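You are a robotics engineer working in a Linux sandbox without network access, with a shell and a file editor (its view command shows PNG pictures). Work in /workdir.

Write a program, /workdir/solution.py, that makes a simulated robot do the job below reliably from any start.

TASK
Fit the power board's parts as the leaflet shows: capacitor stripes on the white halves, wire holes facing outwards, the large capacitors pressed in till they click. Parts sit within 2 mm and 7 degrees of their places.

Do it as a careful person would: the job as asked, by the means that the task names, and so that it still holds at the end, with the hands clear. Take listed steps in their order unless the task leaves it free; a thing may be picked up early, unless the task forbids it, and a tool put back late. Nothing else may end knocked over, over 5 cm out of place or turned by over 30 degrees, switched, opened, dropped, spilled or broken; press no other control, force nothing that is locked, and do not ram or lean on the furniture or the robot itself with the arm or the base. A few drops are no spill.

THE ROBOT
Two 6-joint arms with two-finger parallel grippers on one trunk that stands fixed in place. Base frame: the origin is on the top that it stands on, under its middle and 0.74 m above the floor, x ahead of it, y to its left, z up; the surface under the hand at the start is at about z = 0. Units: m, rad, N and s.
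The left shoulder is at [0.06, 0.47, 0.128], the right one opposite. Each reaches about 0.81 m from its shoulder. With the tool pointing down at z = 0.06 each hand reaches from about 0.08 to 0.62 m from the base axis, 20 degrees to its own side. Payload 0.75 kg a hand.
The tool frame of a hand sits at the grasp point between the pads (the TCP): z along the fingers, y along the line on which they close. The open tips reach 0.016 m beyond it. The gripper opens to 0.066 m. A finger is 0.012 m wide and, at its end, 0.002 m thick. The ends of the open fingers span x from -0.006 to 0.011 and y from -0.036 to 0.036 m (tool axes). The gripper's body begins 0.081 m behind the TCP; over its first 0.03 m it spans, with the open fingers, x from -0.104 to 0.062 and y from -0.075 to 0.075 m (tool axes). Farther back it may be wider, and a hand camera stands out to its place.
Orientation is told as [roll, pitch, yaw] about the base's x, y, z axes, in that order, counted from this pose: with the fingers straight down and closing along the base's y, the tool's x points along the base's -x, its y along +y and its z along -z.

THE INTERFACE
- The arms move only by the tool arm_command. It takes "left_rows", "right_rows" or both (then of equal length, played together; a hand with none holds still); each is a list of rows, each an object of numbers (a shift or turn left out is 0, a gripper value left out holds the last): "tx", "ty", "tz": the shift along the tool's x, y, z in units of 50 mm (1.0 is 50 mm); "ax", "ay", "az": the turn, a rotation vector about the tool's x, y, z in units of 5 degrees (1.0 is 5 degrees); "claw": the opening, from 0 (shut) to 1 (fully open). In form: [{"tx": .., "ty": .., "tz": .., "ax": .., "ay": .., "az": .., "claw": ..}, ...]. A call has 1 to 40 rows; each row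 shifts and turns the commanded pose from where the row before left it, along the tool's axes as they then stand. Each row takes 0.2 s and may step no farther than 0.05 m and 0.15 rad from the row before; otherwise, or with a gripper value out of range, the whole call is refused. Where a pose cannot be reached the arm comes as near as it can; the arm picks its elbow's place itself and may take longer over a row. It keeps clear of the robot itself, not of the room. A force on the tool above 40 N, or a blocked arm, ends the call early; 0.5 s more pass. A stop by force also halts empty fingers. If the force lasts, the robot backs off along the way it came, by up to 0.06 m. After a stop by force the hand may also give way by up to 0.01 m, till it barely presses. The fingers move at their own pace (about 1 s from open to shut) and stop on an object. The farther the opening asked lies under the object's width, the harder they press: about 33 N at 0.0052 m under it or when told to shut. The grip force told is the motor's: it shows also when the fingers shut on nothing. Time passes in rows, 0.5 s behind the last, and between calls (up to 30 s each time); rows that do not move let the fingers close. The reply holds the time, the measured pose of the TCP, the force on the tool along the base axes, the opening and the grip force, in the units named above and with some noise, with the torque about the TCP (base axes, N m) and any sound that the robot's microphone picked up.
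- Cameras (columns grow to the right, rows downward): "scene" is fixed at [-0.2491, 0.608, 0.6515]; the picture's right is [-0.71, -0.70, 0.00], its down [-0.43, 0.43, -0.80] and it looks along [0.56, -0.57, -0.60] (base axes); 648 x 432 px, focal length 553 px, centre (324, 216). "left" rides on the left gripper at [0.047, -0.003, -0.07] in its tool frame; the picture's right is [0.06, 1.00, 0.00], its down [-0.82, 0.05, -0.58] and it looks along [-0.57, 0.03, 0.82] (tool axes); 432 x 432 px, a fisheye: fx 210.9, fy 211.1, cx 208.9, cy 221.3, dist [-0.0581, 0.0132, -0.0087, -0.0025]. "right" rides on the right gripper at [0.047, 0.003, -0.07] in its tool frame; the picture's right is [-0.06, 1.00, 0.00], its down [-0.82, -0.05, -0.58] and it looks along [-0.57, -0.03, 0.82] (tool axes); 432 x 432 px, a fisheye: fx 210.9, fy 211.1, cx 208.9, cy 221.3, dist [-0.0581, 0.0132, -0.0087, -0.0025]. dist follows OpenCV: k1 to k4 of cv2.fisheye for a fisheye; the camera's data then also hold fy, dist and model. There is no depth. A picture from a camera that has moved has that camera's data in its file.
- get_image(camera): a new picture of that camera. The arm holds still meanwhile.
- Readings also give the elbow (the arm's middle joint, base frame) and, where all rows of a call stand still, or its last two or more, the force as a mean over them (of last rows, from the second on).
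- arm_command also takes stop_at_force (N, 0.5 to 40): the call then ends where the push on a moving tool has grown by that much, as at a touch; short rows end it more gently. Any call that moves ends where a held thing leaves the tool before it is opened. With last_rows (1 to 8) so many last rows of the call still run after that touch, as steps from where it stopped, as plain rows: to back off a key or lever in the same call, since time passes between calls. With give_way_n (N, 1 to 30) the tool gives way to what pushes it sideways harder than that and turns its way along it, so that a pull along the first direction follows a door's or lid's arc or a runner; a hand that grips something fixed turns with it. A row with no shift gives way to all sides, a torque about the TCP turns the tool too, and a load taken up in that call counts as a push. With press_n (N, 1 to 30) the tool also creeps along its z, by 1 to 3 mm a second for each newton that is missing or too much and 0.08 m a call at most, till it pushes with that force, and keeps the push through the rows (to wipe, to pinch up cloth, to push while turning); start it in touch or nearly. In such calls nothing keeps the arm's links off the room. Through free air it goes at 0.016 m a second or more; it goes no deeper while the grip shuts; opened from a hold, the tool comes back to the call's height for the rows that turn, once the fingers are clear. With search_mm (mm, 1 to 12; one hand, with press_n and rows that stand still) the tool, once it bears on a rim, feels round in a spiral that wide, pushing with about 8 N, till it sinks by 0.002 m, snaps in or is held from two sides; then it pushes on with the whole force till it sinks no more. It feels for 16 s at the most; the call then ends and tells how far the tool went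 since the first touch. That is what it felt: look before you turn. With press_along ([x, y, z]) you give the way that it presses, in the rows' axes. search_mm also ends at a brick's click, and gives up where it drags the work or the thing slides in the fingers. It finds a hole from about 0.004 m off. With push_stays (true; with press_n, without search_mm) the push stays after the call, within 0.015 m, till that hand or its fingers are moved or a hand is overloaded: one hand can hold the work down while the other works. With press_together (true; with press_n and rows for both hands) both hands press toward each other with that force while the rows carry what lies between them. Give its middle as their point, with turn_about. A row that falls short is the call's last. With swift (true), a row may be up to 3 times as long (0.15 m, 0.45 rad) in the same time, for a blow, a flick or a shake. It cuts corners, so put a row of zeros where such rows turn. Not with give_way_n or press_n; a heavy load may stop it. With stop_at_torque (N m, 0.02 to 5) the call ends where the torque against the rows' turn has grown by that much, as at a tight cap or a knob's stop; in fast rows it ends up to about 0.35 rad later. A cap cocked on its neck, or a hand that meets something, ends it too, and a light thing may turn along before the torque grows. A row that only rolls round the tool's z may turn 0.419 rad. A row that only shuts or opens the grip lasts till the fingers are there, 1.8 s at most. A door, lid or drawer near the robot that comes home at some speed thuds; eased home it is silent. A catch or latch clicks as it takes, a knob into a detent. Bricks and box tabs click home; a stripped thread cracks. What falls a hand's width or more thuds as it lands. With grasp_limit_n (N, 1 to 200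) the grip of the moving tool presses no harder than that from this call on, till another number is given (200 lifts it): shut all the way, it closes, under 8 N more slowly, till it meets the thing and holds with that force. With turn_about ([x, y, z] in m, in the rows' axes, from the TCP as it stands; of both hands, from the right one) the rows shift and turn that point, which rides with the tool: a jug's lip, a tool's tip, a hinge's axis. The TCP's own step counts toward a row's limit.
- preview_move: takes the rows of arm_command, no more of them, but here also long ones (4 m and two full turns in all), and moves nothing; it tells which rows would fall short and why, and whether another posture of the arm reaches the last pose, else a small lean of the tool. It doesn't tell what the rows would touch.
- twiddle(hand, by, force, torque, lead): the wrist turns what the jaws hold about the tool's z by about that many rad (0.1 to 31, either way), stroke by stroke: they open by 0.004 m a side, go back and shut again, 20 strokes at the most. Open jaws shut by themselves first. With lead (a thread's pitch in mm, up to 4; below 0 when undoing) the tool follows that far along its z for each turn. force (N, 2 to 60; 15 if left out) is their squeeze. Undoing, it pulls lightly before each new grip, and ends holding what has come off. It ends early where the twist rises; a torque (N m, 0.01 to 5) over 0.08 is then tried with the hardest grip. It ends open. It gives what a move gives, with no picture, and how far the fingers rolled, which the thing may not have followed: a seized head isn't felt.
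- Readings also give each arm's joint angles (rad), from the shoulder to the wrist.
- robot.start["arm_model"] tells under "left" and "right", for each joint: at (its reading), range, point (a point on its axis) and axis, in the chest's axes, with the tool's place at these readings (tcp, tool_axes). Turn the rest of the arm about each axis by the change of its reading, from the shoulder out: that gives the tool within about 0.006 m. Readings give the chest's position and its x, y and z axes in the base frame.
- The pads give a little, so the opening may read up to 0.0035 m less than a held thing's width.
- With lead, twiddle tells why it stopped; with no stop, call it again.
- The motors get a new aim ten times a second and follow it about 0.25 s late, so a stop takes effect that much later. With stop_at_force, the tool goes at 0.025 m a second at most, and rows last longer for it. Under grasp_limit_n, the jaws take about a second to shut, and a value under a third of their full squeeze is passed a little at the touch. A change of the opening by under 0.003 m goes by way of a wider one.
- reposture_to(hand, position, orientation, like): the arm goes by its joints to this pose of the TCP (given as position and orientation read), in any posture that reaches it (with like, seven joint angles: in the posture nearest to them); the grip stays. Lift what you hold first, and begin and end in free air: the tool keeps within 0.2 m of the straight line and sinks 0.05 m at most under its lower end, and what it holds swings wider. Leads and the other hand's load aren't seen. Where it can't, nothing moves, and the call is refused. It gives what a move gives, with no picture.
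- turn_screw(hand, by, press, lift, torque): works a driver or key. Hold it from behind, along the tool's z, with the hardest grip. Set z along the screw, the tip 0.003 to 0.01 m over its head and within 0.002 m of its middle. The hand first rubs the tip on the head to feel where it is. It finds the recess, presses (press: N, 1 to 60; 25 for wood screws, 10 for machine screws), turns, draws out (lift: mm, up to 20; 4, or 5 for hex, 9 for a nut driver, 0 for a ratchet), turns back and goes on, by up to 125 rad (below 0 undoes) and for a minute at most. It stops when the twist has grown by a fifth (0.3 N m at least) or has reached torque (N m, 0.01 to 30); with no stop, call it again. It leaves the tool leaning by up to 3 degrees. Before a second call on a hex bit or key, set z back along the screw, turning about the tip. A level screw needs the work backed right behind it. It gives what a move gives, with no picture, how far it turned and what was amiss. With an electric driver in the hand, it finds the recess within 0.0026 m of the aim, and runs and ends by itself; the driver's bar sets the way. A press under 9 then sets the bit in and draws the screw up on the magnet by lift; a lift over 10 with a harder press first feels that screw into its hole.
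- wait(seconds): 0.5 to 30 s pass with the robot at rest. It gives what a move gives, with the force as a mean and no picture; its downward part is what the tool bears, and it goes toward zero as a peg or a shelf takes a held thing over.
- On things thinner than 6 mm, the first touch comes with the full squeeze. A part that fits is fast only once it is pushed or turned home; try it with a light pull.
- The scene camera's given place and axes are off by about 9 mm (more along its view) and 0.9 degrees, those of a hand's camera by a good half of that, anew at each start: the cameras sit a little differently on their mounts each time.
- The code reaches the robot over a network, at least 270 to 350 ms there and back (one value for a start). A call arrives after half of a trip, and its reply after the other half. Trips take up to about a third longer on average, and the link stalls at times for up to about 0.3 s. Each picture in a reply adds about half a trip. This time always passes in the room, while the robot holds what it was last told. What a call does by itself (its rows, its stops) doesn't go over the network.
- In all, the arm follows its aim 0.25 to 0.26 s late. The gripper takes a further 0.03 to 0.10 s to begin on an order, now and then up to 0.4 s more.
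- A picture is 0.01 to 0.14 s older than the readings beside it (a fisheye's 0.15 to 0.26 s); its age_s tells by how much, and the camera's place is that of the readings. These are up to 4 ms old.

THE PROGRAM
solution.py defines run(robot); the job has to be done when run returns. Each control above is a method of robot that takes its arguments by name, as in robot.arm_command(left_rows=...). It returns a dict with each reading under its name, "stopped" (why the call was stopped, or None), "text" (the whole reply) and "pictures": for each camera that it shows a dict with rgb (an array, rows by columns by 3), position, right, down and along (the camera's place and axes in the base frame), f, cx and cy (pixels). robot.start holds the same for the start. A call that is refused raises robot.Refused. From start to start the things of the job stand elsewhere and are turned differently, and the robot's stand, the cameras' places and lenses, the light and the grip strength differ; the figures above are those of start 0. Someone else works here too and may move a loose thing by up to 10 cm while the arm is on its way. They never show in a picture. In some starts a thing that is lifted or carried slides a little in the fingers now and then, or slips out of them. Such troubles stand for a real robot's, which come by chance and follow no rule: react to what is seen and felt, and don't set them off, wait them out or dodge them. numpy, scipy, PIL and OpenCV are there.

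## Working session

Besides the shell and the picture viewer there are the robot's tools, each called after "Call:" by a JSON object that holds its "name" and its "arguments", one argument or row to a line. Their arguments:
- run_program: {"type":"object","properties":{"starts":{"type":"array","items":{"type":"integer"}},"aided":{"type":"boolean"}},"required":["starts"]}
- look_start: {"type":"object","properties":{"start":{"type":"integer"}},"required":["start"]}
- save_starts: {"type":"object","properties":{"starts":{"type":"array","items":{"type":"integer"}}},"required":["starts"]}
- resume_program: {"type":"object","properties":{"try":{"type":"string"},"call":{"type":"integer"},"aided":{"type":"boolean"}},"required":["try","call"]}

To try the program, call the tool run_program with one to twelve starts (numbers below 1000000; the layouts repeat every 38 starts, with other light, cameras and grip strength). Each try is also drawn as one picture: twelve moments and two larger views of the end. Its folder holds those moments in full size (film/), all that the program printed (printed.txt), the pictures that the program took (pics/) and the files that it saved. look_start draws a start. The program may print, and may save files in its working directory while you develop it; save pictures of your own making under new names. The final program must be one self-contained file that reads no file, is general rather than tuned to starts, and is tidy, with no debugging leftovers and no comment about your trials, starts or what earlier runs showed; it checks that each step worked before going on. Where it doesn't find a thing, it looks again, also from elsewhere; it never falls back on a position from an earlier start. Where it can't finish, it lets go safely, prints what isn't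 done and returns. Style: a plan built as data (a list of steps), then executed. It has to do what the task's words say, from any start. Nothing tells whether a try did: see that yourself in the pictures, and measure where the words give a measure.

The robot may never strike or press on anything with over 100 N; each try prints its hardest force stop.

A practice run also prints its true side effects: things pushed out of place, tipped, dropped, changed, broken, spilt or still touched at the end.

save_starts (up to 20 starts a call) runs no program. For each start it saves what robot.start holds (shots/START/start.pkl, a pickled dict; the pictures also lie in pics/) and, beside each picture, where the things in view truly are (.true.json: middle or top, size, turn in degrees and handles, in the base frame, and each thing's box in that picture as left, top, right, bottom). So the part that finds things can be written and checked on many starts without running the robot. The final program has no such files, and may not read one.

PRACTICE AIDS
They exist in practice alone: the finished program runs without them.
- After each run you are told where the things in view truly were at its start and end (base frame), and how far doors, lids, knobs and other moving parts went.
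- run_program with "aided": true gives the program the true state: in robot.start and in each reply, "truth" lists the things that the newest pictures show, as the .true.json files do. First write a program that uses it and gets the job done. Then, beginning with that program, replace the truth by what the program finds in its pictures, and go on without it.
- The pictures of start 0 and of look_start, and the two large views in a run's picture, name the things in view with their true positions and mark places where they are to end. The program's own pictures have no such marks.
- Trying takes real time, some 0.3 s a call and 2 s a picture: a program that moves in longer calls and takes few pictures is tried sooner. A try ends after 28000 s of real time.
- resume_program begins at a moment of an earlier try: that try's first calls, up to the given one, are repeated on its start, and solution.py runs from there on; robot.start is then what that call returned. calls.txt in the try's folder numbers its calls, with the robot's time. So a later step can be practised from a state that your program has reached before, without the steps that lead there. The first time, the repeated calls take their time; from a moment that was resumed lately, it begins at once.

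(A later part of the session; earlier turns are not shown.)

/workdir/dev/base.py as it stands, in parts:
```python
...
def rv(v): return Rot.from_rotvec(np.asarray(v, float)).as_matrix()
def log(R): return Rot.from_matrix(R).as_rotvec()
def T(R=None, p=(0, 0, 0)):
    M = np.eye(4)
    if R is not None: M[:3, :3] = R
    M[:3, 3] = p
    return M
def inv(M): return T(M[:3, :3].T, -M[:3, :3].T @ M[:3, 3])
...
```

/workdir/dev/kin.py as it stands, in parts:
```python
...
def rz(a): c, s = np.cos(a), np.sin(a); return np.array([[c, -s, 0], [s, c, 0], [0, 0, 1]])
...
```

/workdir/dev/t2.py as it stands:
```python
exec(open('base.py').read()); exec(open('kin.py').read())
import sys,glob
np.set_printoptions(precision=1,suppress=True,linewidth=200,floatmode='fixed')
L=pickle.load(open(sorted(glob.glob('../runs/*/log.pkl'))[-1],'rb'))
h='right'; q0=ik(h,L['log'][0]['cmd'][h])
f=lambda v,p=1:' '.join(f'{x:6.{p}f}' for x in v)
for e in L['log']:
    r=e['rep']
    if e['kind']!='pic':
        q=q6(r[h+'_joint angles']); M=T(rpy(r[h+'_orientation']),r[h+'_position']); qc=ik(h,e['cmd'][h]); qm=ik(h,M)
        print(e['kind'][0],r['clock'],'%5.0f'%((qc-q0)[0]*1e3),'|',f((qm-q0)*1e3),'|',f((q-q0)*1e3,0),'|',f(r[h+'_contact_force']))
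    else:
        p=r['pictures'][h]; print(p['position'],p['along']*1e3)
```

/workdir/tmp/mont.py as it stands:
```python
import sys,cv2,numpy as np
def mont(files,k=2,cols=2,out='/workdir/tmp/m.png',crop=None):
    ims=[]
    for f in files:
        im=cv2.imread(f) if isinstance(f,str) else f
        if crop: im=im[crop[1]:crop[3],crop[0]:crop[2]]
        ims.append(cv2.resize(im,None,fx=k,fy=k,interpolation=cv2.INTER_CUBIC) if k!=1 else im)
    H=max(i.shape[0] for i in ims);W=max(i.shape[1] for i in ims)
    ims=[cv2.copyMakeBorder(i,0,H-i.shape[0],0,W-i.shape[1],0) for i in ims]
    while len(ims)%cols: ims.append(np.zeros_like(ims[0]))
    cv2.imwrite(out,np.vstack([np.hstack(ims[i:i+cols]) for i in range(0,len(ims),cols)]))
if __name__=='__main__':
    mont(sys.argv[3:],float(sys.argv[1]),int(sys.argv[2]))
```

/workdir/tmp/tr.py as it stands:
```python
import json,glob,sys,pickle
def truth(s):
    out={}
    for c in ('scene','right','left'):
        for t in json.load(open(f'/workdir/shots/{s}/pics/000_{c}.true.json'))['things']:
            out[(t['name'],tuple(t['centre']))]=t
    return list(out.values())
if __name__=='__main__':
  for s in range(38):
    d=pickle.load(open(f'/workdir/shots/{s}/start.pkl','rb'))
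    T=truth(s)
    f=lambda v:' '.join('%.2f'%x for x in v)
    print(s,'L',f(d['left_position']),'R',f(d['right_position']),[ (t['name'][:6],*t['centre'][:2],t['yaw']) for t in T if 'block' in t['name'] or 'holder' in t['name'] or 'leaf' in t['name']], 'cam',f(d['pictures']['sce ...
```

Call:
{"name": "run_program", "arguments": {
  "starts": [0,9,10],
  "aided": true
}}

```text
start 0: the program ran to its end; ended at 88 s after 74 calls; force stops 0; side effects: none; picture: runs/008_start0/film.png
truly, at the start (base frame, m): buzzer middle [0.272, -0.169, 0.01], turned -128.0 degrees; film capacitor middle [0.078, 0.265, 0.006], turned -108.0 degrees; screw terminal middle [0.495, 0.408, 0.006], turned -89.0 degrees; screw terminal middle [0.423, 0.254, 0.019], turned 36.0 degrees; choke middle [0.164, 0.006, 0.014], turned 80.0 degrees; small capacitor middle [0.404, -0.099, 0.008], turned 71.0 degrees; small capacitor middle [0.472, 0.095, 0.008], turned -31.0 degrees; power relay middle [0.428, -0.093, 0.016], turned -129.0 degrees; power relay middle [0.401, 0.047, 0.016], turned 122.0 degrees; power relay middle [0.485, 0.291, 0.016], turned 133.0 degrees; transformer middle [0.344, 0.443, 0.017], turned 58.0 degrees; heat sink middle [0.167, -0.287, 0.022], turned 161.0 degrees; large capacitor middle [0.312, 0.257, 0.03], turned 82.0 degrees; large capacitor middle [0.209, 0.181, 0.029], turned 27.0 degrees; power board holder middle [0.275, -0.02, 0.014], turned -90.0 degrees; wide parts block middle [0.332, 0.258, 0.006], turned -90.0 degrees
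truly, at the end (base frame, m): buzzer middle [0.272, -0.169, 0.01], turned -128.0 degrees; film capacitor middle [0.078, 0.265, 0.006], turned -108.0 degrees; screw terminal middle [0.495, 0.408, 0.006], turned -89.0 degrees; screw terminal middle [0.423, 0.254, 0.019], turned 36.0 degrees; choke middle [0.164, 0.006, 0.014], turned 80.0 degrees; small capacitor middle [0.404, -0.099, 0.008], turned 71.0 degrees; small capacitor middle [0.472, 0.095, 0.008], turned -31.0 degrees; power relay middle [0.428, -0.093, 0.016], turned -129.0 degrees; power relay middle [0.401, 0.047, 0.016], turned 122.0 degrees; power relay middle [0.485, 0.291, 0.016], turned 133.0 degrees; transformer middle [0.344, 0.443, 0.017], turned 58.0 degrees; heat sink middle [0.167, -0.287, 0.022], turned 161.0 degrees; large capacitor middle [0.312, 0.257, 0.03], turned 82.0 degrees; large capacitor middle [0.209, 0.181, 0.029], turned 27.0 degrees; power board holder middle [0.275, -0.02, 0.014], turned -90.0 degrees; narrow parts block middle [0.325, -0.215, 0.006], turned -90.0 degrees

start 9: the program ran to its end; ended at 107 s after 74 calls; force stops 0; side effects: none; picture: runs/008_start9/film.png
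truly, at the start (base frame, m): buzzer middle [0.449, -0.042, 0.01], turned -4.0 degrees; film capacitor middle [0.396, -0.041, 0.006], turned 56.0 degrees; screw terminal middle [0.143, -0.069, 0.006], turned 174.0 degrees; screw terminal middle [0.026, 0.274, 0.006], turned -79.0 degrees; choke middle [0.269, 0.131, 0.01], turned 179.0 degrees; small capacitor middle [0.131, -0.016, 0.008], turned -27.0 degrees; small capacitor middle [0.445, 0.111, 0.008], turned 143.0 degrees; power relay middle [0.262, -0.191, 0.023], turned 152.0 degrees; power relay middle [0.159, 0.251, 0.016], turned 46.0 degrees; power relay middle [0.081, 0.056, 0.016], turned 98.0 degrees; transformer middle [0.071, 0.119, 0.017], turned 147.0 degrees; heat sink middle [0.446, 0.038, 0.007], turned 28.0 degrees; large capacitor middle [0.445, 0.32, 0.03], turned 34.0 degrees; large capacitor middle [0.341, 0.438, 0.013], turned 51.0 degrees; power board holder middle [0.275, -0.02, 0.014], turned -90.0 degrees; wide parts block middle [0.332, 0.258, 0.006], turned -90.0 degrees
truly, at the end (base frame, m): buzzer middle [0.449, -0.042, 0.01], turned -4.0 degrees; film capacitor middle [0.396, -0.041, 0.006], turned 56.0 degrees; screw terminal middle [0.143, -0.069, 0.006], turned 174.0 degrees; screw terminal middle [0.026, 0.274, 0.006], turned -79.0 degrees; choke middle [0.269, 0.131, 0.01], turned 179.0 degrees; small capacitor middle [0.131, -0.016, 0.008], turned -27.0 degrees; small capacitor middle [0.445, 0.111, 0.008], turned 143.0 degrees; power relay middle [0.262, -0.191, 0.023], turned 152.0 degrees; power relay middle [0.159, 0.251, 0.016], turned 46.0 degrees; power relay middle [0.081, 0.056, 0.016], turned 98.0 degrees; transformer middle [0.071, 0.119, 0.017], turned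 147.0 degrees; heat sink middle [0.446, 0.038, 0.007], turned 28.0 degrees; large capacitor middle [0.445, 0.32, 0.03], turned 34.0 degrees; large capacitor middle [0.341, 0.438, 0.013], turned 51.0 degrees; power board holder middle [0.275, -0.02, 0.014], turned -90.0 degrees; narrow parts block middle [0.316, -0.189, 0.006], turned -89.0 degrees
1 (array([-0.5,  2. ,  0.3]), array([-0.34, -0.03, -0.06]))
2 (array([-0.1, -1. ,  3.9]), array([ 0.34, -0.39, -0.05]))
3 (array([-1.7,  1.9, -5.4]), array([-0.98,  0.02, -0.35]))
4 (array([ 0.1, -1.4,  2.4]), array([ 0.24, -0.01, -0.52]))
5 (array([-2.9,  0.3,  0.9]), array([ 0.17,  0.04, -0.3 ]))
6 (array([-1. , -1.3,  2.9]), array([-0.03,  0.28, -0.06]))
7 (array([ 1.2, -1. , -7.3]), array([-0.38,  0.43, -0.02]))
8 (array([ 1.3,  1.2, -4.9]), array([-0.24,  0.08, -0.19]))
9 (array([-1. , -0.1,  3.4]), array([ 0.12, -0.42, -0.36]))
10 (array([-0.1, -0.7, -5.9]), array([-0.68,  0.34, -0.02]))
11 (array([-1.4, -1. ,  3.3]), array([-0.04, -0.04, -0.16]))
12 (array([-1. , -2.6,  3.9]), array([ 0.31, -0.14, -0.26]))
13 (array([-1.2, -0.9,  5.6]), array([ 0.55, -0.12,  0.11]))
14 (array([ 0.8,  1.8, -7.4]), array([-0.89,  0.18,  0.04]))
15 (array([-1.1,  0.8, -4.7]), array([-0.5 ,  0.37,  0.26]))
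16 (array([ 0.3, -1.3,  2.9]), array([ 0.19, -0.05, -0.1 ]))
17 (array([ 2.6, -0.9, -9.2]), array([-0.64,  0.6 , -0.26]))
18 (array([ 1.6, -0.8, -5.5]), array([-0.36,  0.7 ,  0.3 ]))
19 (array([-2.1,  0.6,  2.3]), array([ 0.58, -0.14,  0.06]))
20 (array([-1.7,  0.2,  5. ]), array([ 0.6 , -0.41, -0.4 ]))
21 (array([-0.6,  1.1, -3.3]), array([-0.3 ,  0.28,  0.33]))
22 (array([ 0.3, -1.5,  3.4]), array([ 0.41, -0.32,  0.18]))
23 (array([ 1.9, -0.4, -3.9]), array([-0.51,  0.27, -0.02]))
24 (array([-0.5, -0.1,  0.5]), array([ 0.46, -0.27,  0.17]))
25 (array([-1.3, -0.5, -2.4]), array([-0.47,  0.25,  0.11]))
26 (array([-3.3, -1.1,  3.5]), array([ 0.57, -0.27,  0.09]))
27 (array([-1.5, -0.1, -4.2]), array([-0.89, -0.3 , -0.22]))
28 (array([-0.7, -2. ,  2.4]), array([ 0.09, -0.42, -0.06]))
29 (array([ 2.4,  0.2, -4.4]), array([-0.49,  0.29, -0.33]))
30 (array([-0.9, -5. ,  3.8]), array([ 0.27, -0.52, -0.44]))
31 (array([-0.4,  0.7, -7.1]), array([-0.74,  0.1 ,  0.15]))
32 (array([-0.4, -4.1,  1.6]), array([ 0.05, -0.11, -0.48]))
33 (array([-0.1, -2.9,  1.1]), array([ 0.26, -0.13,  0.05]))
34 (array([-0.1, -0.2, -4.1]), array([-0.62, -0.06, -0.29]))
35 (array([ 0.7, -2.3,  1.4]), array([ 0.26, -0.22, -0.4 ]))
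36 (array([ 0.1, -0.8, -6.3]), array([-0.66,  0.68, -0.31]))

start 10: the program ran to its end; ended at 111 s after 74 calls; force stops 0; side effects: none; picture: runs/008_start10/film.png
truly, at the start (base frame, m): buzzer middle [0.425, 0.017, 0.01], turned -65.0 degrees; film capacitor middle [0.061, 0.134, 0.006], turned -178.0 degrees; screw terminal middle [0.106, 0.325, 0.006], turned 52.0 degrees; screw terminal middle [0.168, 0.326, 0.006], turned -176.0 degrees; choke middle [0.477, 0.191, 0.01], turned -88.0 degrees; small capacitor middle [0.527, -0.27, 0.008], turned 89.0 degrees; small capacitor middle [0.414, -0.065, 0.008], turned -19.0 degrees; power relay middle [0.094, -0.069, 0.016], turned 147.0 degrees; power relay middle [0.32, 0.415, 0.016], turned 91.0 degrees; power relay middle [0.092, 0.247, 0.016], turned -144.0 degrees; transformer middle [0.431, 0.106, 0.017], turned 100.0 degrees; heat sink middle [0.436, -0.139, 0.007], turned 166.0 degrees; large capacitor middle [0.501, 0.313, 0.013], turned 114.0 degrees; large capacitor middle [0.527, 0.368, 0.013], turned -135.0 degrees; power board holder middle [0.275, -0.02, 0.014], turned -90.0 degrees; narrow parts block middle [0.325, -0.215, 0.006], turned -90.0 degrees
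truly, at the end (base frame, m): buzzer middle [0.425, 0.017, 0.01], turned -65.0 degrees; film capacitor middle [0.061, 0.134, 0.006], turned -178.0 degrees; screw terminal middle [0.106, 0.325, 0.006], turned 52.0 degrees; choke middle [0.477, 0.191, 0.01], turned -88.0 degrees; small capacitor middle [0.527, -0.27, 0.008], turned 89.0 degrees; small capacitor middle [0.414, -0.065, 0.008], turned -19.0 degrees; power relay middle [0.094, -0.069, 0.016], turned 147.0 degrees; power relay middle [0.32, 0.415, 0.016], turned 91.0 degrees; power relay middle [0.092, 0.247, 0.016], turned -144.0 degrees; transformer middle [0.431, 0.106, 0.017], turned 100.0 degrees; heat sink middle [0.436, -0.139, 0.007], turned 166.0 degrees; large capacitor middle [0.501, 0.313, 0.013], turned 114.0 degrees; large capacitor middle [0.527, 0.368, 0.013], turned -135.0 degrees; power board holder middle [0.275, -0.02, 0.014], turned -90.0 degrees; control knob middle [0.351, -0.387, 0.022], turned -90.0 degrees; spacer middle [0.293, -0.363, 0.025], turned -90.0 degrees
1 (array([3.7, 1.6, 3.1]), array([ 0.02, -0.88, -0.23]))
2 (array([ 1.2,  2.1, -2.2]), array([ 0.71, -0.22,  0.3 ]))
3 (array([ 1.,  0., -7.]), array([ 0.92, -0.27,  0.23]))
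4 (array([-0.5,  1.6, -4.2]), array([ 1.06, -0.38,  0.43]))
5 (array([ 1.6, -0.7,  3. ]), array([ 0.62, -0.35, -0.1 ]))
6 (array([ 0.3, -1.1, -5. ]), array([1.19, 0.07, 0.41]))
7 (array([-1.3,  0.6, -1.3]), array([ 0.37, -0.41, -0.  ]))
8 (array([ 2.3,  2.2, -1.3]), array([ 0.78, -0.47,  0.22]))
9 (array([ -1.6,  -2.2, -10.2]), array([1.39, 0.55, 0.34]))
10 (array([ 0.3, -0. , -2.4]), array([ 0.59, -0.44,  0.29]))
11 (array([  0.9,  -1.7, -11. ]), array([ 1.63,  0.17, -0.03]))
12 (array([0.3, 0.8, 1.3]), array([ 0.63, -0.48,  0.21]))
13 (array([  1.8,   0. , -11.2]), array([1.4 , 0.2 , 0.31]))
14 (array([ 0.4,  2.4, -1.5]), array([ 0.44, -0.24,  0.09]))
15 (array([-2.1, -0.2, -1.6]), array([ 0.58, -0.21, -0.28]))
16 (array([ -0.3,  -0. , -12.6]), array([ 1.71,  0.04, -0.12]))
17 (array([ 2. ,  0.5, -8.1]), array([1.47, 0.06, 0.43]))
18 (array([-1. ,  0.2, -0. ]), array([ 0.22, -0.16, -0.19]))
19 (array([ 2.2,  4.2, -9. ]), array([ 1.93,  0.16, -0.14]))
20 (array([1. , 2.8, 1. ]), array([ 0.24, -0.17,  0.06]))
21 (array([ 1.4,  0.7, -6.2]), array([ 1.43, -0.1 ,  0.22]))
22 (array([ 0.9,  0.8, -3.3]), array([ 0.82, -0.48,  0.19]))
23 (array([ 2.2, -0.2, -8.2]), array([ 1.27, -0.01, -0.25]))
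24 (array([ 2.5, -0.8, -1.2]), array([ 0.44, -0.22,  0.16]))
25 (array([ 3. , -0.7, -1.1]), array([ 0.52, -0.41, -0.05]))
26 (array([  2.1,   0.6, -10.9]), array([1.4 , 0.28, 0.16]))
27 (array([ 1.1,  2.8, -1.2]), array([ 0.38, -0.64,  0.23]))
28 (array([ 2.9,  2.2, -2.7]), array([ 0.72, -0.55,  0.04]))
29 (array([ 2.3, -0.2, -0.7]), array([ 0.48, -0.84, -0.23]))
30 (array([  2.1,   0.8, -10.7]), array([ 1.42,  0.34, -0.11]))
31 (array([-2.2, -0.8, -0.1]), array([ 0.23, -0.33, -0.02]))
32 (array([ 1.7,  1.2, -1.1]), array([ 0.6 , -0.65,  0.43]))
33 (array([ 1.8, -0.4, -8.8]), array([ 1.27, -0.12, -0.02]))
34 (array([  3.3,   0.2, -15. ]), array([1.75, 0.22, 0.33]))
35 (array([ 1.6, -0.3,  1.6]), array([-0.2 , -0.34,  0.09]))
36 (array([-1.1,  2.6, -3. ]), array([ 0.35, -0.6 , -0.09]))
```

```bash
cd /workdir/dev; ls -ld --time-style=full-iso ../runs/*/solution.py ../runs/*/log.pkl | cut -c30-; sed -i "s#sorted(glob.glob('../runs/\*/log.pkl'))\[-1\]#sorted(glob.glob('../runs/*start0/log.pkl'))[-1]#" t2.py; sed -i "s/print(p\['position'\],p\['along'\]\*1e3)/print(p['position']*1e3,p['along']*1e3)/" t2.py; python3 t2.py
```

```text
3269 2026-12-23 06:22:17.083491853 +0000 ../runs/004_start0/solution.py
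3283 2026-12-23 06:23:10.256454856 +0000 ../runs/005_start0/solution.py
3476 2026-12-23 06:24:55.244585009 +0000 ../runs/006_start0/log.pkl
3270 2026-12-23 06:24:02.394974527 +0000 ../runs/006_start0/solution.py
4627 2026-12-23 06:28:03.153287692 +0000 ../runs/007_start0/solution.py
3038 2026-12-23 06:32:27.488706050 +0000 ../runs/008_start0/log.pkl
5986 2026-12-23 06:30:52.101154543 +0000 ../runs/008_start0/solution.py
8808 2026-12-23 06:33:26.704562040 +0000 ../runs/008_start10/log.pkl
5986 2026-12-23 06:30:51.369532449 +0000 ../runs/008_start10/solution.py
8889 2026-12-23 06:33:20.320562327 +0000 ../runs/008_start9/log.pkl
5986 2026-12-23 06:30:50.527615802 +0000 ../runs/008_start9/solution.py
g 2.1     0 |   -1.0   13.7   -2.1   -0.6    5.6    4.6 |     -0     16     -6     -2      7      4 |    5.0    7.9   -0.5
w 3.5     0 |   -0.8   13.5   -2.1   -0.6    5.8    4.8 |     -0     15     -4     -2      7      4 |    4.0    7.0    0.8
w 4.8     0 |    0.1   12.1   -0.6   -2.5    4.6    5.1 |     -0     15     -4     -2      7      4 |    3.7    6.4    0.7
w 6.1     0 |    0.0   11.6   -0.5   -2.5    5.0    5.1 |     -0     15     -2     -2      7      4 |    3.1    6.3    0.2
[227.8 -71.5 183.8] [ 511.3  240.8 -825.0]
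w 10.4     0 |    0.4    9.8    0.7   -3.7    3.9    5.7 |     -0     11     -2     -2      5      4 |    3.0    4.5   -0.4
[227.5 -71.7 184.3] [ 511.8  241.9 -824.3]
g 11.9     4 |    1.1    8.8    1.3    3.7    4.3    4.0 |      1     11     -1      3      5      4 |   -0.4   -0.3   -1.7
g 12.9     8 |    4.1    9.6   -1.3    3.7    6.2    6.9 |      5     11     -2      3      5      6 |   -0.9   -0.2   -1.2
g 13.9    12 |    8.2    8.9   -4.6   10.9   11.4   11.7 |      8     11     -6     12     12      9 |   -3.6   -3.7   -2.1
g 14.9    16 |   11.7    7.8   -5.0   11.4   10.1   13.1 |     12     11     -9     12     14     13 |   -1.8   -4.5   -0.7
g 16.2    20 |   18.6   11.7  -16.5   13.0   21.5   19.8 |     19     13    -18     14     21     20 |   -2.5   -6.9   -1.4
g 17.2    24 |   21.5   13.7  -19.0   22.7   21.4   25.1 |     22     16    -22     23     22     23 |   -2.6   -4.6   -0.2
g 18.2    28 |   24.3   14.6  -19.6   25.8   23.9   25.4 |     24     16    -22     26     22     23 |   -0.8   -2.7    1.5
g 19.2    32 |   30.0   19.4  -21.8   28.9   25.2   31.6 |     31     20    -22     30     24     30 |   -2.0   -5.5   -1.1
g 20.3    28 |   30.4   19.1  -21.3   28.9   25.0   30.9 |     31     22    -22     30     24     29 |   -1.7   -5.1   -1.3
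g 21.3    24 |   27.7   19.6  -21.5   24.7   27.6   30.0 |     27     22    -23     24     27     29 |   -2.1   -4.4   -1.0
g 22.3    20 |   21.6   18.9  -21.9   23.9   24.3   23.9 |     20     22    -23     24     24     22 |    0.1    3.3    1.8
g 23.4    16 |   19.9   19.9  -22.8   17.4   23.9   23.4 |     20     22    -23     17     22     22 |    0.7    3.8    1.4
g 24.4    12 |   11.6   18.4  -19.4   17.7   19.4   13.0 |     12     22    -22     17     21     13 |    1.1    2.9    0.6
g 25.4     8 |   11.9   18.7  -11.2    6.1   10.2   14.3 |     12     20    -13      7     10     13 |    3.2    6.5    0.6
g 26.5     4 |    8.4   17.1   -7.3    4.9    6.2   11.0 |      8     20    -11      5      8      9 |    1.8    6.2   -0.2
g 27.6     0 |    2.2   16.7   -7.7    2.6    7.3    5.2 |      3     20    -11      3      8      2 |    2.4    4.4   -0.3
g 28.6    -4 |   -1.1   14.5   -0.8   -0.3   -5.1    0.5 |     -0     16     -2      0     -4      1 |    3.4    7.4    0.3
g 29.6    -8 |   -6.7   10.1    0.8   -2.3   -3.5   -2.7 |     -7     11     -1      0     -4     -6 |    3.7    7.4    0.1
g 30.6   -12 |   -7.9    4.2   10.3  -12.5  -11.3   -4.7 |     -7      6     10    -12    -11     -6 |    3.8    7.3    0.6
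g 31.7   -16 |  -13.5   -3.2   17.7  -14.7  -18.4  -10.8 |    -13      1     15    -16    -18    -12 |    4.3    8.0    0.8
g 32.7   -20 |  -16.9   -3.0   17.1  -17.0  -17.8  -13.6 |    -16     -1     15    -16    -18    -15 |    2.1    6.2   -1.1
g 33.7   -24 |  -22.0   -7.3   20.7  -17.9  -22.4  -19.5 |    -21     -6     20    -19    -23    -20 |    3.8    8.3    1.1
g 34.9   -28 |  -26.1  -12.2   24.4  -28.8  -25.4  -23.1 |    -25    -10     22    -30    -25    -25 |    4.1    7.6    0.4
g 36.0   -32 |  -29.0  -17.3   29.6  -31.7  -32.0  -27.3 |    -28    -15     27    -31    -32    -29 |    4.0    7.4   -0.7
g 37.0   -28 |  -29.8  -17.5   29.3  -31.7  -31.4  -26.0 |    -30    -15     29    -31    -32    -27 |    3.2    5.0    0.1
g 38.1   -24 |  -29.1  -18.4   30.2  -25.8  -31.6  -25.8 |    -30    -17     29    -24    -32    -27 |    1.6    2.7   -1.3
g 39.1   -20 |  -21.3  -19.4   25.2  -25.2  -18.7  -19.3 |    -21    -17     22    -24    -18    -22 |   -2.1   -3.3   -2.3
g 40.1   -16 |  -17.0  -17.9   20.1  -23.5  -16.1  -15.4 |    -16    -17     19    -24    -18    -17 |   -2.2   -3.3   -0.8
g 41.2   -12 |  -15.4  -18.1   20.1  -15.8  -17.0  -14.5 |    -16    -17     19    -16    -18    -15 |   -1.4   -2.6   -0.6
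g 42.2    -8 |   -8.6  -18.2   19.8  -14.2  -17.7   -8.0 |     -7    -17     19    -14    -16     -8 |   -1.3   -2.4   -1.2
g 43.3    -4 |   -4.2  -16.6   16.7  -12.1   -9.0   -2.2 |     -4    -15     15    -12     -9     -5 |   -2.5   -6.6   -0.5
g 44.4     0 |   -3.5  -10.9    7.5   -0.2   -2.4   -1.9 |     -4    -10      8      0     -4     -5 |   -3.0   -5.8   -0.8
g 45.4     4 |    0.1   -7.8    5.9    2.0   -0.6    1.3 |     -0     -5      3      3      1     -1 |   -3.3   -6.7   -0.3
g 46.4     8 |    6.6   -3.2   -0.6    2.8    4.4    6.7 |      7     -1     -2      3      5      6 |   -2.1   -5.2   -1.6
g 47.4    12 |   10.6   -0.3   -1.9    6.8    8.5    8.9 |     10      2     -4      7      8      8 |   -3.3   -6.3   -1.9
g 48.5    16 |   14.2    5.0   -9.3    9.2   17.5   13.1 |     15      8    -11      9     17     11 |   -3.1   -6.7   -0.7
g 49.5    20 |   16.6    9.2  -12.5   19.1   18.3   14.7 |     17     11    -15     19     19     15 |   -3.6   -7.4   -1.0
w 50.8    20 |   16.8    9.8  -13.8   19.1   19.0   14.9 |     17     11    -15     19     19     15 |   -2.5   -3.8   -0.7
w 52.1    20 |   17.0   10.4  -14.8   19.1   19.4   15.1 |     17     13    -16     19     19     15 |   -2.7   -4.0   -1.4
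w 53.5    20 |   17.0   10.8  -15.3   19.1   19.6   15.2 |     17     13    -16     19     19     15 |   -1.9   -3.9   -0.5
g 54.5    40 |   36.6   24.6  -26.8   36.2   34.5   39.0 |     36     27    -30     37     36     37 |   -2.9   -6.4   -1.5
w 55.8    40 |   36.2   27.1  -29.5   37.4   36.3   38.4 |     36     29    -30     37     36     37 |   -1.8   -6.3   -0.7
w 57.1    40 |   36.3   27.4  -30.3   37.4   36.8   38.6 |     36     29    -32     37     36     37 |   -2.9   -5.5   -1.3
g 58.4   -40 |  -39.9  -20.7   30.9  -37.9  -34.5  -34.7 |    -41    -19     29    -37    -35    -36 |    3.9    7.7    1.2
w 59.7   -40 |  -39.7  -22.5   33.7  -39.0  -37.3  -34.1 |    -41    -20     31    -38    -37    -36 |    4.0    8.4    0.5
w 61.1   -40 |  -39.8  -22.9   34.0  -39.0  -37.2  -34.3 |    -41    -20     33    -38    -37    -36 |    3.2    6.6    0.3
g 62.1     0 |   -0.6  -15.2   17.1   -3.9  -11.3   -5.2 |     -0    -13     15     -3    -11     -6 |   -3.5   -6.9   -1.4
w 63.4     0 |   -0.2  -11.3   11.8   -3.9   -6.4    0.2 |     -0    -10     10     -3     -6     -1 |   -2.6   -6.0   -0.9
w 64.7     0 |   -0.3  -10.9   10.9   -3.9   -5.8    0.1 |     -0     -8      8     -3     -6     -1 |   -2.2   -5.4   -0.1
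g 65.8    40 |   38.1   26.0  -19.3   32.9   27.9   36.7 |     38     29    -23     33     29     37 |   -3.5   -6.0   -0.8
w 67.1    40 |   38.2   26.6  -20.5   32.9   28.5   38.9 |     38     29    -23     33     29     37 |   -3.5   -5.6   -1.1
w 68.5    40 |   38.2   27.3  -22.0   32.9   29.3   38.9 |     38     30    -25     33     29     37 |   -2.6   -5.5   -1.2
g 69.7     0 |   -0.1   11.2    6.3    1.9   -2.0    1.0 |     -0     13      5      3     -2     -1 |    4.7    8.0   -0.5
w 71.0     0 |   -0.9    9.3    9.4    2.5   -5.9    0.2 |     -0     11      6      2     -6     -1 |    4.5    7.4    0.3
w 72.5     0 |   -0.3    7.5   11.6    1.4   -8.0    1.0 |     -0     11      8      2     -6     -1 |    3.1    7.7   -0.3
g 73.6   -40 |  -35.2  -23.4   38.8  -37.9  -39.8  -33.8 |    -35    -20     36    -38    -39    -34 |    4.4    7.3    0.9
w 75.0   -40 |  -34.4  -25.3   42.0  -40.1  -44.4  -34.4 |    -35    -22     38    -38    -42    -36 |    4.1    7.2   -0.1
w 76.3   -40 |  -35.2  -25.7   42.2  -38.7  -44.0  -34.5 |    -35    -24     40    -38    -44    -36 |    3.6    6.2   -0.4
g 77.5    20 |   20.7    6.0   -6.7   13.8   16.9   19.7 |     20      8     -9     14     17     18 |   -3.5   -7.1   -1.7
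w 78.8    20 |   20.8    6.3   -7.5   13.8   17.4   19.8 |     20      9     -9     14     19     20 |   -2.8   -5.0   -0.3
w 80.2    20 |   20.7    7.1   -8.5   13.9   17.5   21.8 |     20      9    -11     14     19     20 |   -2.0   -5.6   -0.8
g 81.5   -20 |  -22.9   -2.5   17.0  -13.2  -18.2  -23.5 |    -23     -1     17    -14    -20    -25 |    3.3    7.3   -0.1
w 82.8   -20 |  -22.9   -4.1   19.6  -14.3  -20.9  -23.1 |    -23     -3     20    -14    -23    -25 |    4.1    7.1    0.7
w 84.2   -20 |  -22.3   -5.8   22.0  -15.4  -23.2  -22.3 |    -23     -5     20    -14    -23    -25 |    3.5    6.4   -0.5
g 85.4    20 |   21.9   11.0  -16.1   11.5   18.0   20.4 |     22     13    -20     12     19     20 |   -2.6   -5.9   -1.4
w 86.7    20 |   21.7   13.0  -20.0   12.7   21.5   21.0 |     22     15    -23     12     22     20 |   -3.4   -6.5   -1.7
w 88.0    20 |   21.7   13.7  -21.5   12.7   22.3   21.0 |     22     16    -23     12     22     20 |   -1.4   -5.6   -0.8
```

```bash
cd /workdir/dev; cat > cam.py <<'E'
class View:
    """A picture, its lens, and the camera's pose in the base frame."""
    def __init__(s, p):
        s.rgb = p['rgb']; s.f = np.array([p['f'], p.get('fy', p['f'])]); s.c = np.array([p['cx'], p['cy']])
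        s.k = np.array(p['dist']) if 'dist' in p else None
        A = np.array([p['right'], p['down'], p['along']]).T; u, _, v = np.linalg.svd(A)
        s.told = T(u @ v, p['position']); s.pose = s.told.copy()
    def lens(s, X):
        if s.k is None: return X[..., :2] / np.maximum(X[..., 2:], 1e-6) * s.f + s.c
        r = np.maximum(np.hypot(X[..., 0], X[..., 1]), 1e-12); t = np.minimum(np.arctan2(r, X[..., 2]), 1.35); u = t * t
        d = t * (1 + u * (s.k[0] + u * (s.k[1] + u * (s.k[2] + u * s.k[3]))))
        return X[..., :2] * (d / r)[..., None] * s.f + s.c
    def px(s, P, pose=None):
        M = s.pose if pose is None else pose
        return s.lens((P - M[:3, 3]) @ M[:3, :3])
    def ray(s, uv):
        m = (np.asarray(uv, float) - s.c) / s.f
        if s.k is None:
            X = np.concatenate([m, np.ones(m.shape[:-1] + (1,))], -1); return X / np.linalg.norm(X, axis=-1, keepdims=True)
        d = np.maximum(np.hypot(m[..., 0], m[..., 1]), 1e-12)
        t = np.linspace(0, 1.35, 400); u = t * t
        t = np.interp(d, t * (1 + u * (s.k[0] + u * (s.k[1] + u * (s.k[2] + u * s.k[3])))), t)
        return np.concatenate([m * (np.sin(t) / d)[..., None], np.cos(t)[..., None]], -1)
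    def at(s, uv, img=None):
        uv = np.asarray(uv, np.float32); img = s.rgb if img is None else img
        return cv2.remap(img, uv[..., 0], uv[..., 1], cv2.INTER_LINEAR)
E
cat > pre.py <<'E'
for _f in ('base.py','kin.py','cam.py'): exec(open('/workdir/dev/'+_f).read())
import sys,glob,json
sys.path.insert(0,'/workdir/tmp')
from mont import mont
from tr import truth
np.set_printoptions(precision=3,suppress=True,linewidth=200)
def load(run):
    L=pickle.load(open(f'/workdir/runs/{run}/log.pkl','rb')); out=[]; last=L['start']
    for e in L['log']:
        if e['kind']=='pic':
            v=View(e['rep']['pictures'][e['cam']]); v.hand=e['cam']; v.read=last; v.cmd=e['cmd']; v.tag=e.get('tag'); v.truth=e['rep'].get('truth'); out.append(v)
        else: last=e['rep']
    return L,out
def save(name,im,k=1):
    if k!=1: im=cv2.resize(im,None,fx=k,fy=k,interpolation=cv2.INTER_CUBIC)
    cv2.imwrite('/workdir/tmp/'+name+'.png',np.ascontiguousarray(im[...,::-1] if im.ndim==3 else im))
E
cat > t3.py <<'E'
exec(open('pre.py').read())
v=View(pickle.load(open('../shots/0/start.pkl','rb'))['pictures']['right'])
L,V=load('006_start0'); v=V[0]
# board frame: u along -y (right), w along +x (away)
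u,w=np.meshgrid(np.arange(-140,140,.2),np.arange(90,-90,-.2))
P=np.stack([0.275+w/1e3,-0.02-u/1e3,0*u+0.022],-1)
im=v.at(v.px(P))
for a in range(-140,141,20):
    cv2.line(im,((a+140)*5,0),((a+140)*5,10),(255,0,0)); cv2.putText(im,str((a+140)*5),((a+140)*5,22),0,.4,(255,0,0))
save('m',im)
E
python3 t3.py
```

```text
(no output)
```

View /workdir/tmp/m.png

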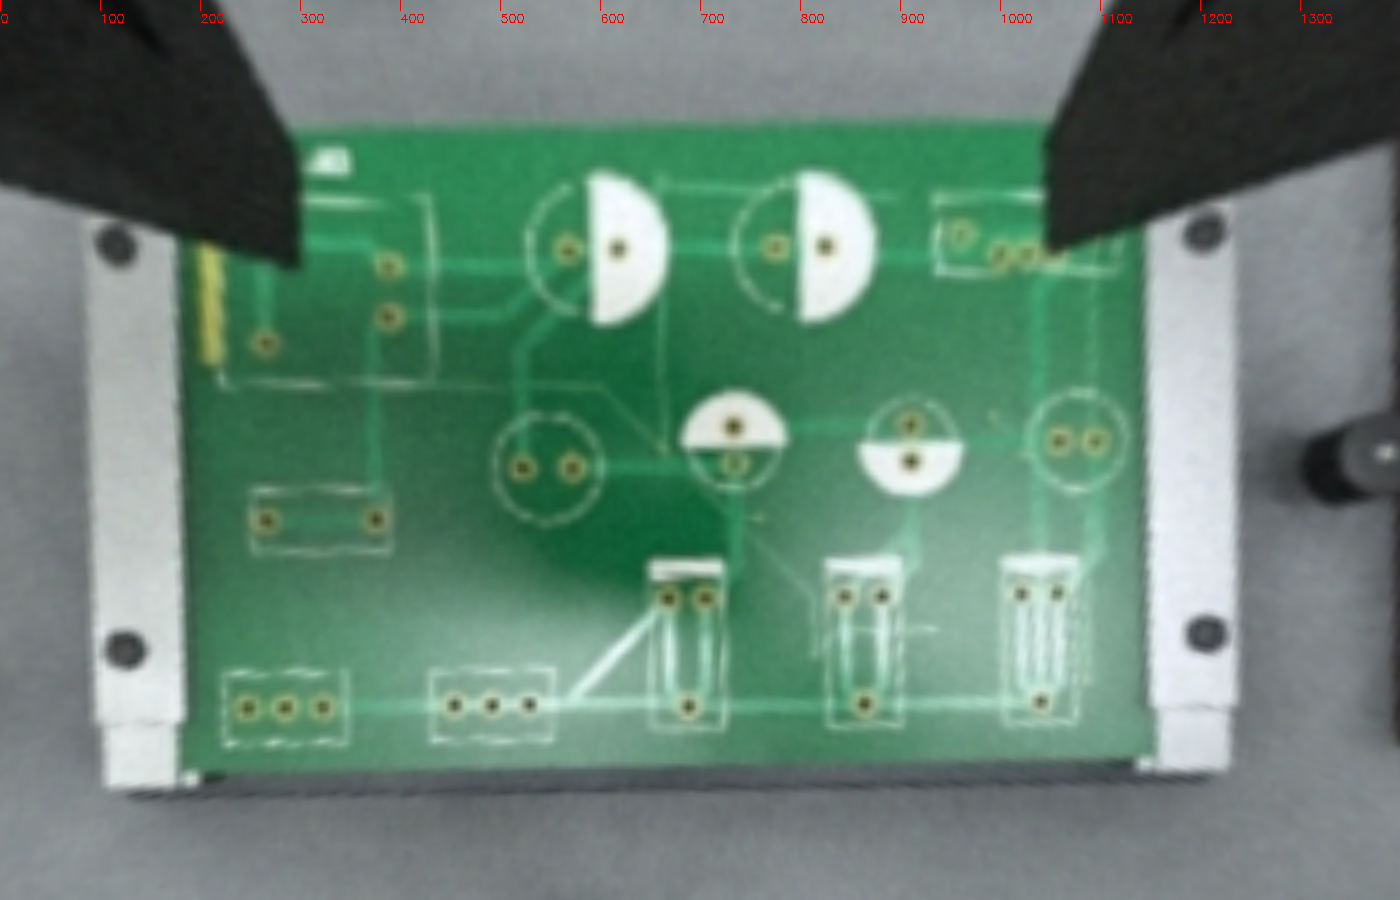

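```bash
cd /workdir/dev; cat > t4.py <<'E'
exec(open('pre.py').read())
from scipy.optimize import least_squares
px=np.array([(265,343),(265,243),(389,317),(389,267),(568,249),(618,248),(775,246),(825,245),(961,234),(1000,254),(1027,254),(1054,253),(1093,232),(522,467),(572,467),(734,426),(734,463),(910,424),(911,461),(1059,441),(1096,440),(266,520),(376,519),(247,707),(285,707),(323,707),(454,705),(492,705),(529,704),(667,597),(705,597),(688,706),(844,596),(881,596),(865,703),(1020,594),(1057,593),(1041,701)],float)
H=(px-[668,447])/5*[1,-1]; a=np.radians(0.6); H=H@np.array([[np.cos(a),-np.sin(a)],[np.sin(a),np.cos(a)]])
H=np.c_[H,0*H[:,0]]/1e3
B=T(rz(-np.pi/2),(0.275,-0.02,0.022))
def ring(k):
    g=np.arange(-int(3*k),int(3*k)+1)/k; r=np.hypot(*np.meshgrid(g,g))
    K=np.exp(-((r-1.9)/0.6)**2); K/=K.sum(); C=np.exp(-(r/0.8)**2); C/=C.sum(); return (K-C).astype(np.float32)
def holemap(v,pose,k=2,W=135,Hh=100):
    u,w=np.meshgrid(np.arange(-W*k,W*k)/k,np.arange(-Hh*k,Hh*k)/k)
    im=v.at(v.px(np.stack([u,w,0*u],-1)/1e3,pose)).astype(np.float32)
    y=im[...,0]*.7+im[...,1]*.3
    s=cv2.filter2D(y,-1,ring(k))/(cv2.GaussianBlur(y,(0,0),2*k)+20)
    return im,s
def pnp(v,pose,P,uv):
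    f=lambda x:(v.px(P,pose@T(rv(x[:3]),x[3:]))-uv).ravel()
    r=least_squares(f,np.zeros(6),loss='soft_l1',f_scale=0.3,x_scale=[1,1,1,.1,.1,.1]); return pose@T(rv(r.x[:3]),r.x[3:]),r.fun.reshape(-1,2)
def peaks(s,k,W=135,Hh=100,th=0.12):
    m=(s==cv2.dilate(s,np.ones((2*k*2+1,)*2)))&(s>th); m[:2]=m[-2:]=0; m[:,:2]=m[:,-2:]=0
    i,j=np.nonzero(m)
    dj=.5*(s[i,j-1]-s[i,j+1])/(s[i,j-1]-2*s[i,j]+s[i,j+1]); di=.5*(s[i-1,j]-s[i+1,j])/(s[i-1,j]-2*s[i,j]+s[i+1,j])
    return np.c_[(j+dj)/k-W,(i+di)/k-Hh,0*i]/1e3
from scipy.spatial import cKDTree
def register(v):
    pose=inv(B)@v.told; im,s=holemap(v,pose); Q=peaks(s,2); tree=cKDTree(Q); best=(0,)
    for ang in np.radians(np.arange(-6,6.1,1.5)):
        for sc in (.9,.93,.96,1,1.04,1.07,1.1):
            G=sc*H@rz(ang).T; d=(Q[:,None]-G[None]).reshape(-1,3); d=d[np.linalg.norm(d,axis=1)<0.03]
            ds=tree.query(G[None]+d[:,None])[0]; n=np.exp(-(ds/0.002)**2).sum(1); i=n.argmax()
            if n[i]>best[0]: best=(n[i],G+d[i])
    G=best[1]
    for it,tol in enumerate((.003,.003,.002,.0012,.001)):
        ds,ix=cKDTree(Q).query(G); ok=np.nonzero(ds<tol)[0]
        uv=v.px(Q[ix[ok]],pose); pose,res=pnp(v,pose,H[ok],uv)
        k=4 if it>=2 else 2; im,s=holemap(v,pose,k); Q=peaks(s,k); G=H
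    return pose,ok,uv,res
out={}
for run in ('008_start9','008_start10'):
    L,V=load(run); out[run]=[]
    for v in V:
        pose,ok,uv,res=register(v); E=inv(B@pose)@v.told
        out[run].append((pose,ok,uv))
        print(len(ok),'%.2f'%np.sqrt((res**2).mean()),np.round(((B@pose)[:3,3]-v.told[:3,3])*1e3,1),np.round(np.degrees(log((B@pose)[:3,:3]@v.told[:3,:3].T)),1),end=' | ')
    print()
pickle.dump((H,out),open('../tmp/reg.pkl','wb'))
E
time python3 t4.py
```

```text
31 0.19 [-1.8 -2.8  3.5] [ 0.5 -0.6 -0.9] | 24 0.22 [ 2.3 -1.4  5.8] [ 0.3 -1.6 -0.8] | 25 0.16 [ 2.4 -3.8  4.3] [ 0.3 -0.8 -1.2] | 30 0.20 [ 3.7 -1.8  5.8] [ 0.7 -1.  -1.1] | 20 0.21 [4.6 2.8 3.1] [-0.2 -1.1 -1.2] | 34 0.16 [0.1 3.2 7.5] [ 1.5 -1.8 -0.5] | 21 0.21 [3.1 5.8 5.1] [ 0.6 -0.8 -1. ] | 23 0.19 [2.4 8.8 7.1] [ 1.1 -0.2 -0.4] | 22 0.21 [2.8 7.2 3.1] [ 0.6 -0.4 -1.3] | 9 0.34 [ 0.  -2.2  2. ] [ 2.2  1.4 -3.8] | 37 0.14 [-4.7  4.4  7.5] [ 1.8 -0.6 -0.2] | 9 0.33 [-9.  -0.9 -0.9] [ 0.5  1.4 -3.5] | 25 0.17 [-4.7  4.2  7.7] [ 1.8 -0.5 -0.4] | 31 0.19 [-3.7  6.5  6.6] [ 1.6 -0.9 -0.6] | 28 0.23 [0.8 5.  6.2] [ 0.3  0.5 -0.8] | 31 0.18 [-1.4  6.2  7. ] [ 1.1 -0.8 -1.1] | 15 0.15 [1.2 6.2 3.8] [ 0.2  0.5 -1.2] | 19 0.18 [2.8 5.3 4.9] [ 0.3 -0.1 -1. ] | 19 0.21 [3.5 5.4 4.3] [ 0.6 -0.7 -1.4] | 29 0.23 [3.5 4.8 3.8] [ 0.4 -0.5 -1.2] | 26 0.17 [2.5 4.2 7.4] [ 1.2 -1.  -0.5] | 34 0.20 [2.5 0.6 4.1] [-0.5 -1.5 -1.3] | 25 0.15 [2.2 0.  5.4] [ 0.2 -1.4 -1.1] | 23 0.15 [ 0.  -1.   2.8] [ 0.2 -2.6 -0.9] | 28 0.18 [ 1.4 -1.7  3.9] [-0.7 -0.8 -1. ] | 22 0.17 [ 0.5 -2.4  5.4] [ 0.5 -1.5 -0.9] | 23 0.17 [-0.4 -3.3  4.3] [ 0.2 -1.  -1. ] | 23 0.17 [-3.3 -5.1  2.7] [-0.8 -0.6 -0.8] | 33 0.18 [-5.9 -3.   3.2] [ 0.1 -0.3 -0.8] | 27 0.16 [-4.8 -3.5  3.6] [-0.4 -0.9 -1.1] | 6 0.25 [-9.3  6.5 16.9] [ 0.4  0.4 -5.5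] | 25 0.21 [-4.8 -5.4  2.7] [-0.6 -0.8 -0.9] | 29 0.18 [-3.9 -3.5  6.5] [-0.4 -0.3 -1.1] | 27 0.20 [-3.1 -3.1  4.1] [ 0.2 -0.5 -1. ] | 32 0.14 [-3.1 -3.2  4.5] [-0.7 -1.8 -0.9] | 32 0.15 [-2.4 -3.4  5. ] [ 0.  -1.7 -1. ] | 
7 0.25 [26.6 -4.1 29.7] [ 1.9  2.3 -1.4] | 22 0.15 [-0.5 -2.1 -1.2] [ 0.  -0.8 -1. ] | 7 0.30 [ 37.  -26.5  -2.9] [1.1 3.2 0.6] | 8 0.43 [ 31.9 -37.1 -10.8] [ 1.2  1.1 -0.8] | 31 0.13 [-5.3 -3.5 -2.1] [ 0.3 -1.3 -0.8] | 9 0.31 [-9.9 -0.6  0.4] [-0.1 -0.1 -1.5] | 18 0.16 [-4.2 -3.3 -0.5] [ 0.2 -0.7 -0.9] | 17 0.19 [-3.4  0.6  0. ] [-0.5 -0.8 -0.8] | 12 0.36 [ 2.2 -9.  10.2] [ 2.8  0.4 -1.9] | 35 0.19 [-3.1  0.9  0.2] [-0.6 -0.6 -0.9] | 28 0.18 [-4.6 -2.1 -0.9] [ 0.4 -0.5 -1.1] | 29 0.16 [-4.4  0.5 -0.4] [-0.1 -1.1 -1.2] | 17 0.14 [-2.9  0.6 -0.6] [-0.5 -0.6 -1.1] | 5 0.38 [ -3.  -18.5  22.3] [ 1.4 -1.6  2. ] | 36 0.14 [-4.7 -0.1 -0.8] [-0.1 -0.8 -1.1] | 17 0.16 [-4.8  0.7 -0.7] [-0.2 -1.  -1.1] | 9 0.33 [-4.9 -9.5 13.7] [ 1.2 -3.  -5.1] | 5 0.25 [ 8.6 -5.7  7.7] [ 1.4 -0.  -0.1] | 22 0.13 [-3.  -0.3 -0.8] [-0.5 -0.9 -0.7] | 15 0.13 [-6.1 -3.2 -0.7] [ 0.1 -1.3 -0.8] | 12 0.16 [-2.5 -3.   0.2] [-0.  -0.7 -0.9] | 26 0.18 [-3.3 -0.7  0.2] [-0.2 -1.  -0.7] | 16 0.28 [-1.7 -2.8  0.4] [ 0.  -1.1 -0.5] | 25 0.16 [-3.3 -2.4 -2.6] [ 0.2 -1.1 -0.8] | 32 0.16 [-1.8 -1.  -1.5] [ 0.  -0.7 -0.9] | 29 0.17 [-1.1 -2.2 -1.1] [-0.2 -0.8 -0.9] | 19 0.17 [-0.3 -1.8 -0.2] [ 0.3 -0.4 -0.9] | 29 0.18 [-1.3 -0.4 -0.3] [ 0.2 -0.4 -1. ] | 34 0.18 [-0.6 -0.4 -1.4] [-0.4 -0.3 -0.8] | 36 0.17 [-0.3 -1.9 -0.4] [-0.1 -0.2 -1. ] | 12 0.39 [-2.8  2.8 -7. ] [-0.2 -1.9 -0.4] | 31 0.19 [-0.5 -0.6 -1.1] [-0.2 -0.3 -1. ] | 25 0.20 [-0.   0.8  0.1] [-0.  -0.2 -1.1] | 28 0.17 [-2.6 -1.  -2. ] [-0.1 -1.1 -1. ] | 38 0.15 [-1.9 -1.6 -0.5] [ 0.1 -0.7 -1. ] | 8 0.34 [ 3.6 26.5  2.3] [-0.2  0.9  1.5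] | 
real	1m34.646s
user	1m28.793s
sys	0m6.920s
```

```bash
cd /workdir/dev; cat > t5.py <<'E'
exec(open('pre.py').read())
from scipy.optimize import least_squares
H,out=pickle.load(open('../tmp/reg.pkl','rb'))
B=T(rz(-np.pi/2),(0.275,-0.02,0.022))
obs=[]
for run in out:
    L,V=load(run)
    for i,(v,(pose,ok,uv)) in enumerate(zip(V,out[run])):
        if len(ok)>=15: obs.append([run,i,v,pose,ok,uv])
def pnp(v,pose,P,uv):
    f=lambda x:(v.px(P,pose@T(rv(x[:3]),x[3:]))-uv).ravel()
    r=least_squares(f,np.zeros(6),loss='soft_l1',f_scale=0.2,x_scale=[1,1,1,.1,.1,.1]); return pose@T(rv(r.x[:3]),r.x[3:]),r.fun.reshape(-1,2)
for it in range(8):
    acc=[[] for _ in H]; rs=[]
    for o in obs:
        v=o[2]; o[3],res=pnp(v,o[3],H[o[4]],o[5]); rs.append(res)
        d=v.ray(o[5])@o[3][:3,:3].T; t=-o[3][2,3]/d[:,2]; X=o[3][:3,3]+d*t[:,None]
        for j,x in zip(o[4],X): acc[j].append(x)
    H=np.array([np.median(a,0) for a in acc])
print(np.sqrt((np.vstack(rs)**2).mean()),np.median(np.abs(np.vstack(rs))))
# straighten
row=H[[23,24,25,26,27,28,31,34,37]]; a=np.polyfit(row[:6,0],row[:6,1],1)[0]; a2=np.polyfit(H[4:8,0],H[4:8,1],1)[0];a3=np.polyfit(row[6:,0],row[6:,1],1)[0]
print(np.degrees([a,a2,a3])); a=(a+a2+a3)/3
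Rz=T(rz(-a)); H=H@Rz[:3,:3].T
for o in obs:o[3]=Rz@o[3]
print(np.round(H[:,:2]*1e3,2).tolist())
pickle.dump((H,[(o[0],o[1],o[3],o[4],o[5]) for o in obs]),open('../tmp/reg2.pkl','wb'))
E
time python3 t5.py
```

```text
0.12352117060546641 0.05975578131008774
[0.172 0.157 0.226]
[[-79.95, 21.99], [-79.95, 41.62], [-55.4, 26.86], [-55.39, 36.84], [-19.33, 39.68], [-9.53, 39.74], [22.0, 39.64], [31.85, 39.71], [58.99, 41.65], [66.83, 37.7], [72.1, 37.72], [77.48, 37.65], [85.31, 41.66], [-29.2, -3.63], [-19.35, -3.63], [13.12, 4.02], [13.18, -3.35], [48.57, 3.93], [48.57, -3.36], [78.24, 0.3], [85.73, 0.28], [-80.44, -13.5], [-58.68, -13.45], [-84.92, -50.9], [-77.35, -50.88], [-69.9, -50.9], [-43.6, -50.93], [-36.03, -50.91], [-28.58, -50.89], [-0.48, -30.26], [6.99, -30.27], [3.29, -51.86], [34.94, -30.22], [42.39, -30.23], [38.69, -51.86], [70.38, -30.26], [77.77, -30.26], [74.01, -51.81]]
real	0m1.511s
user	0m1.606s
sys	0m0.056s
```

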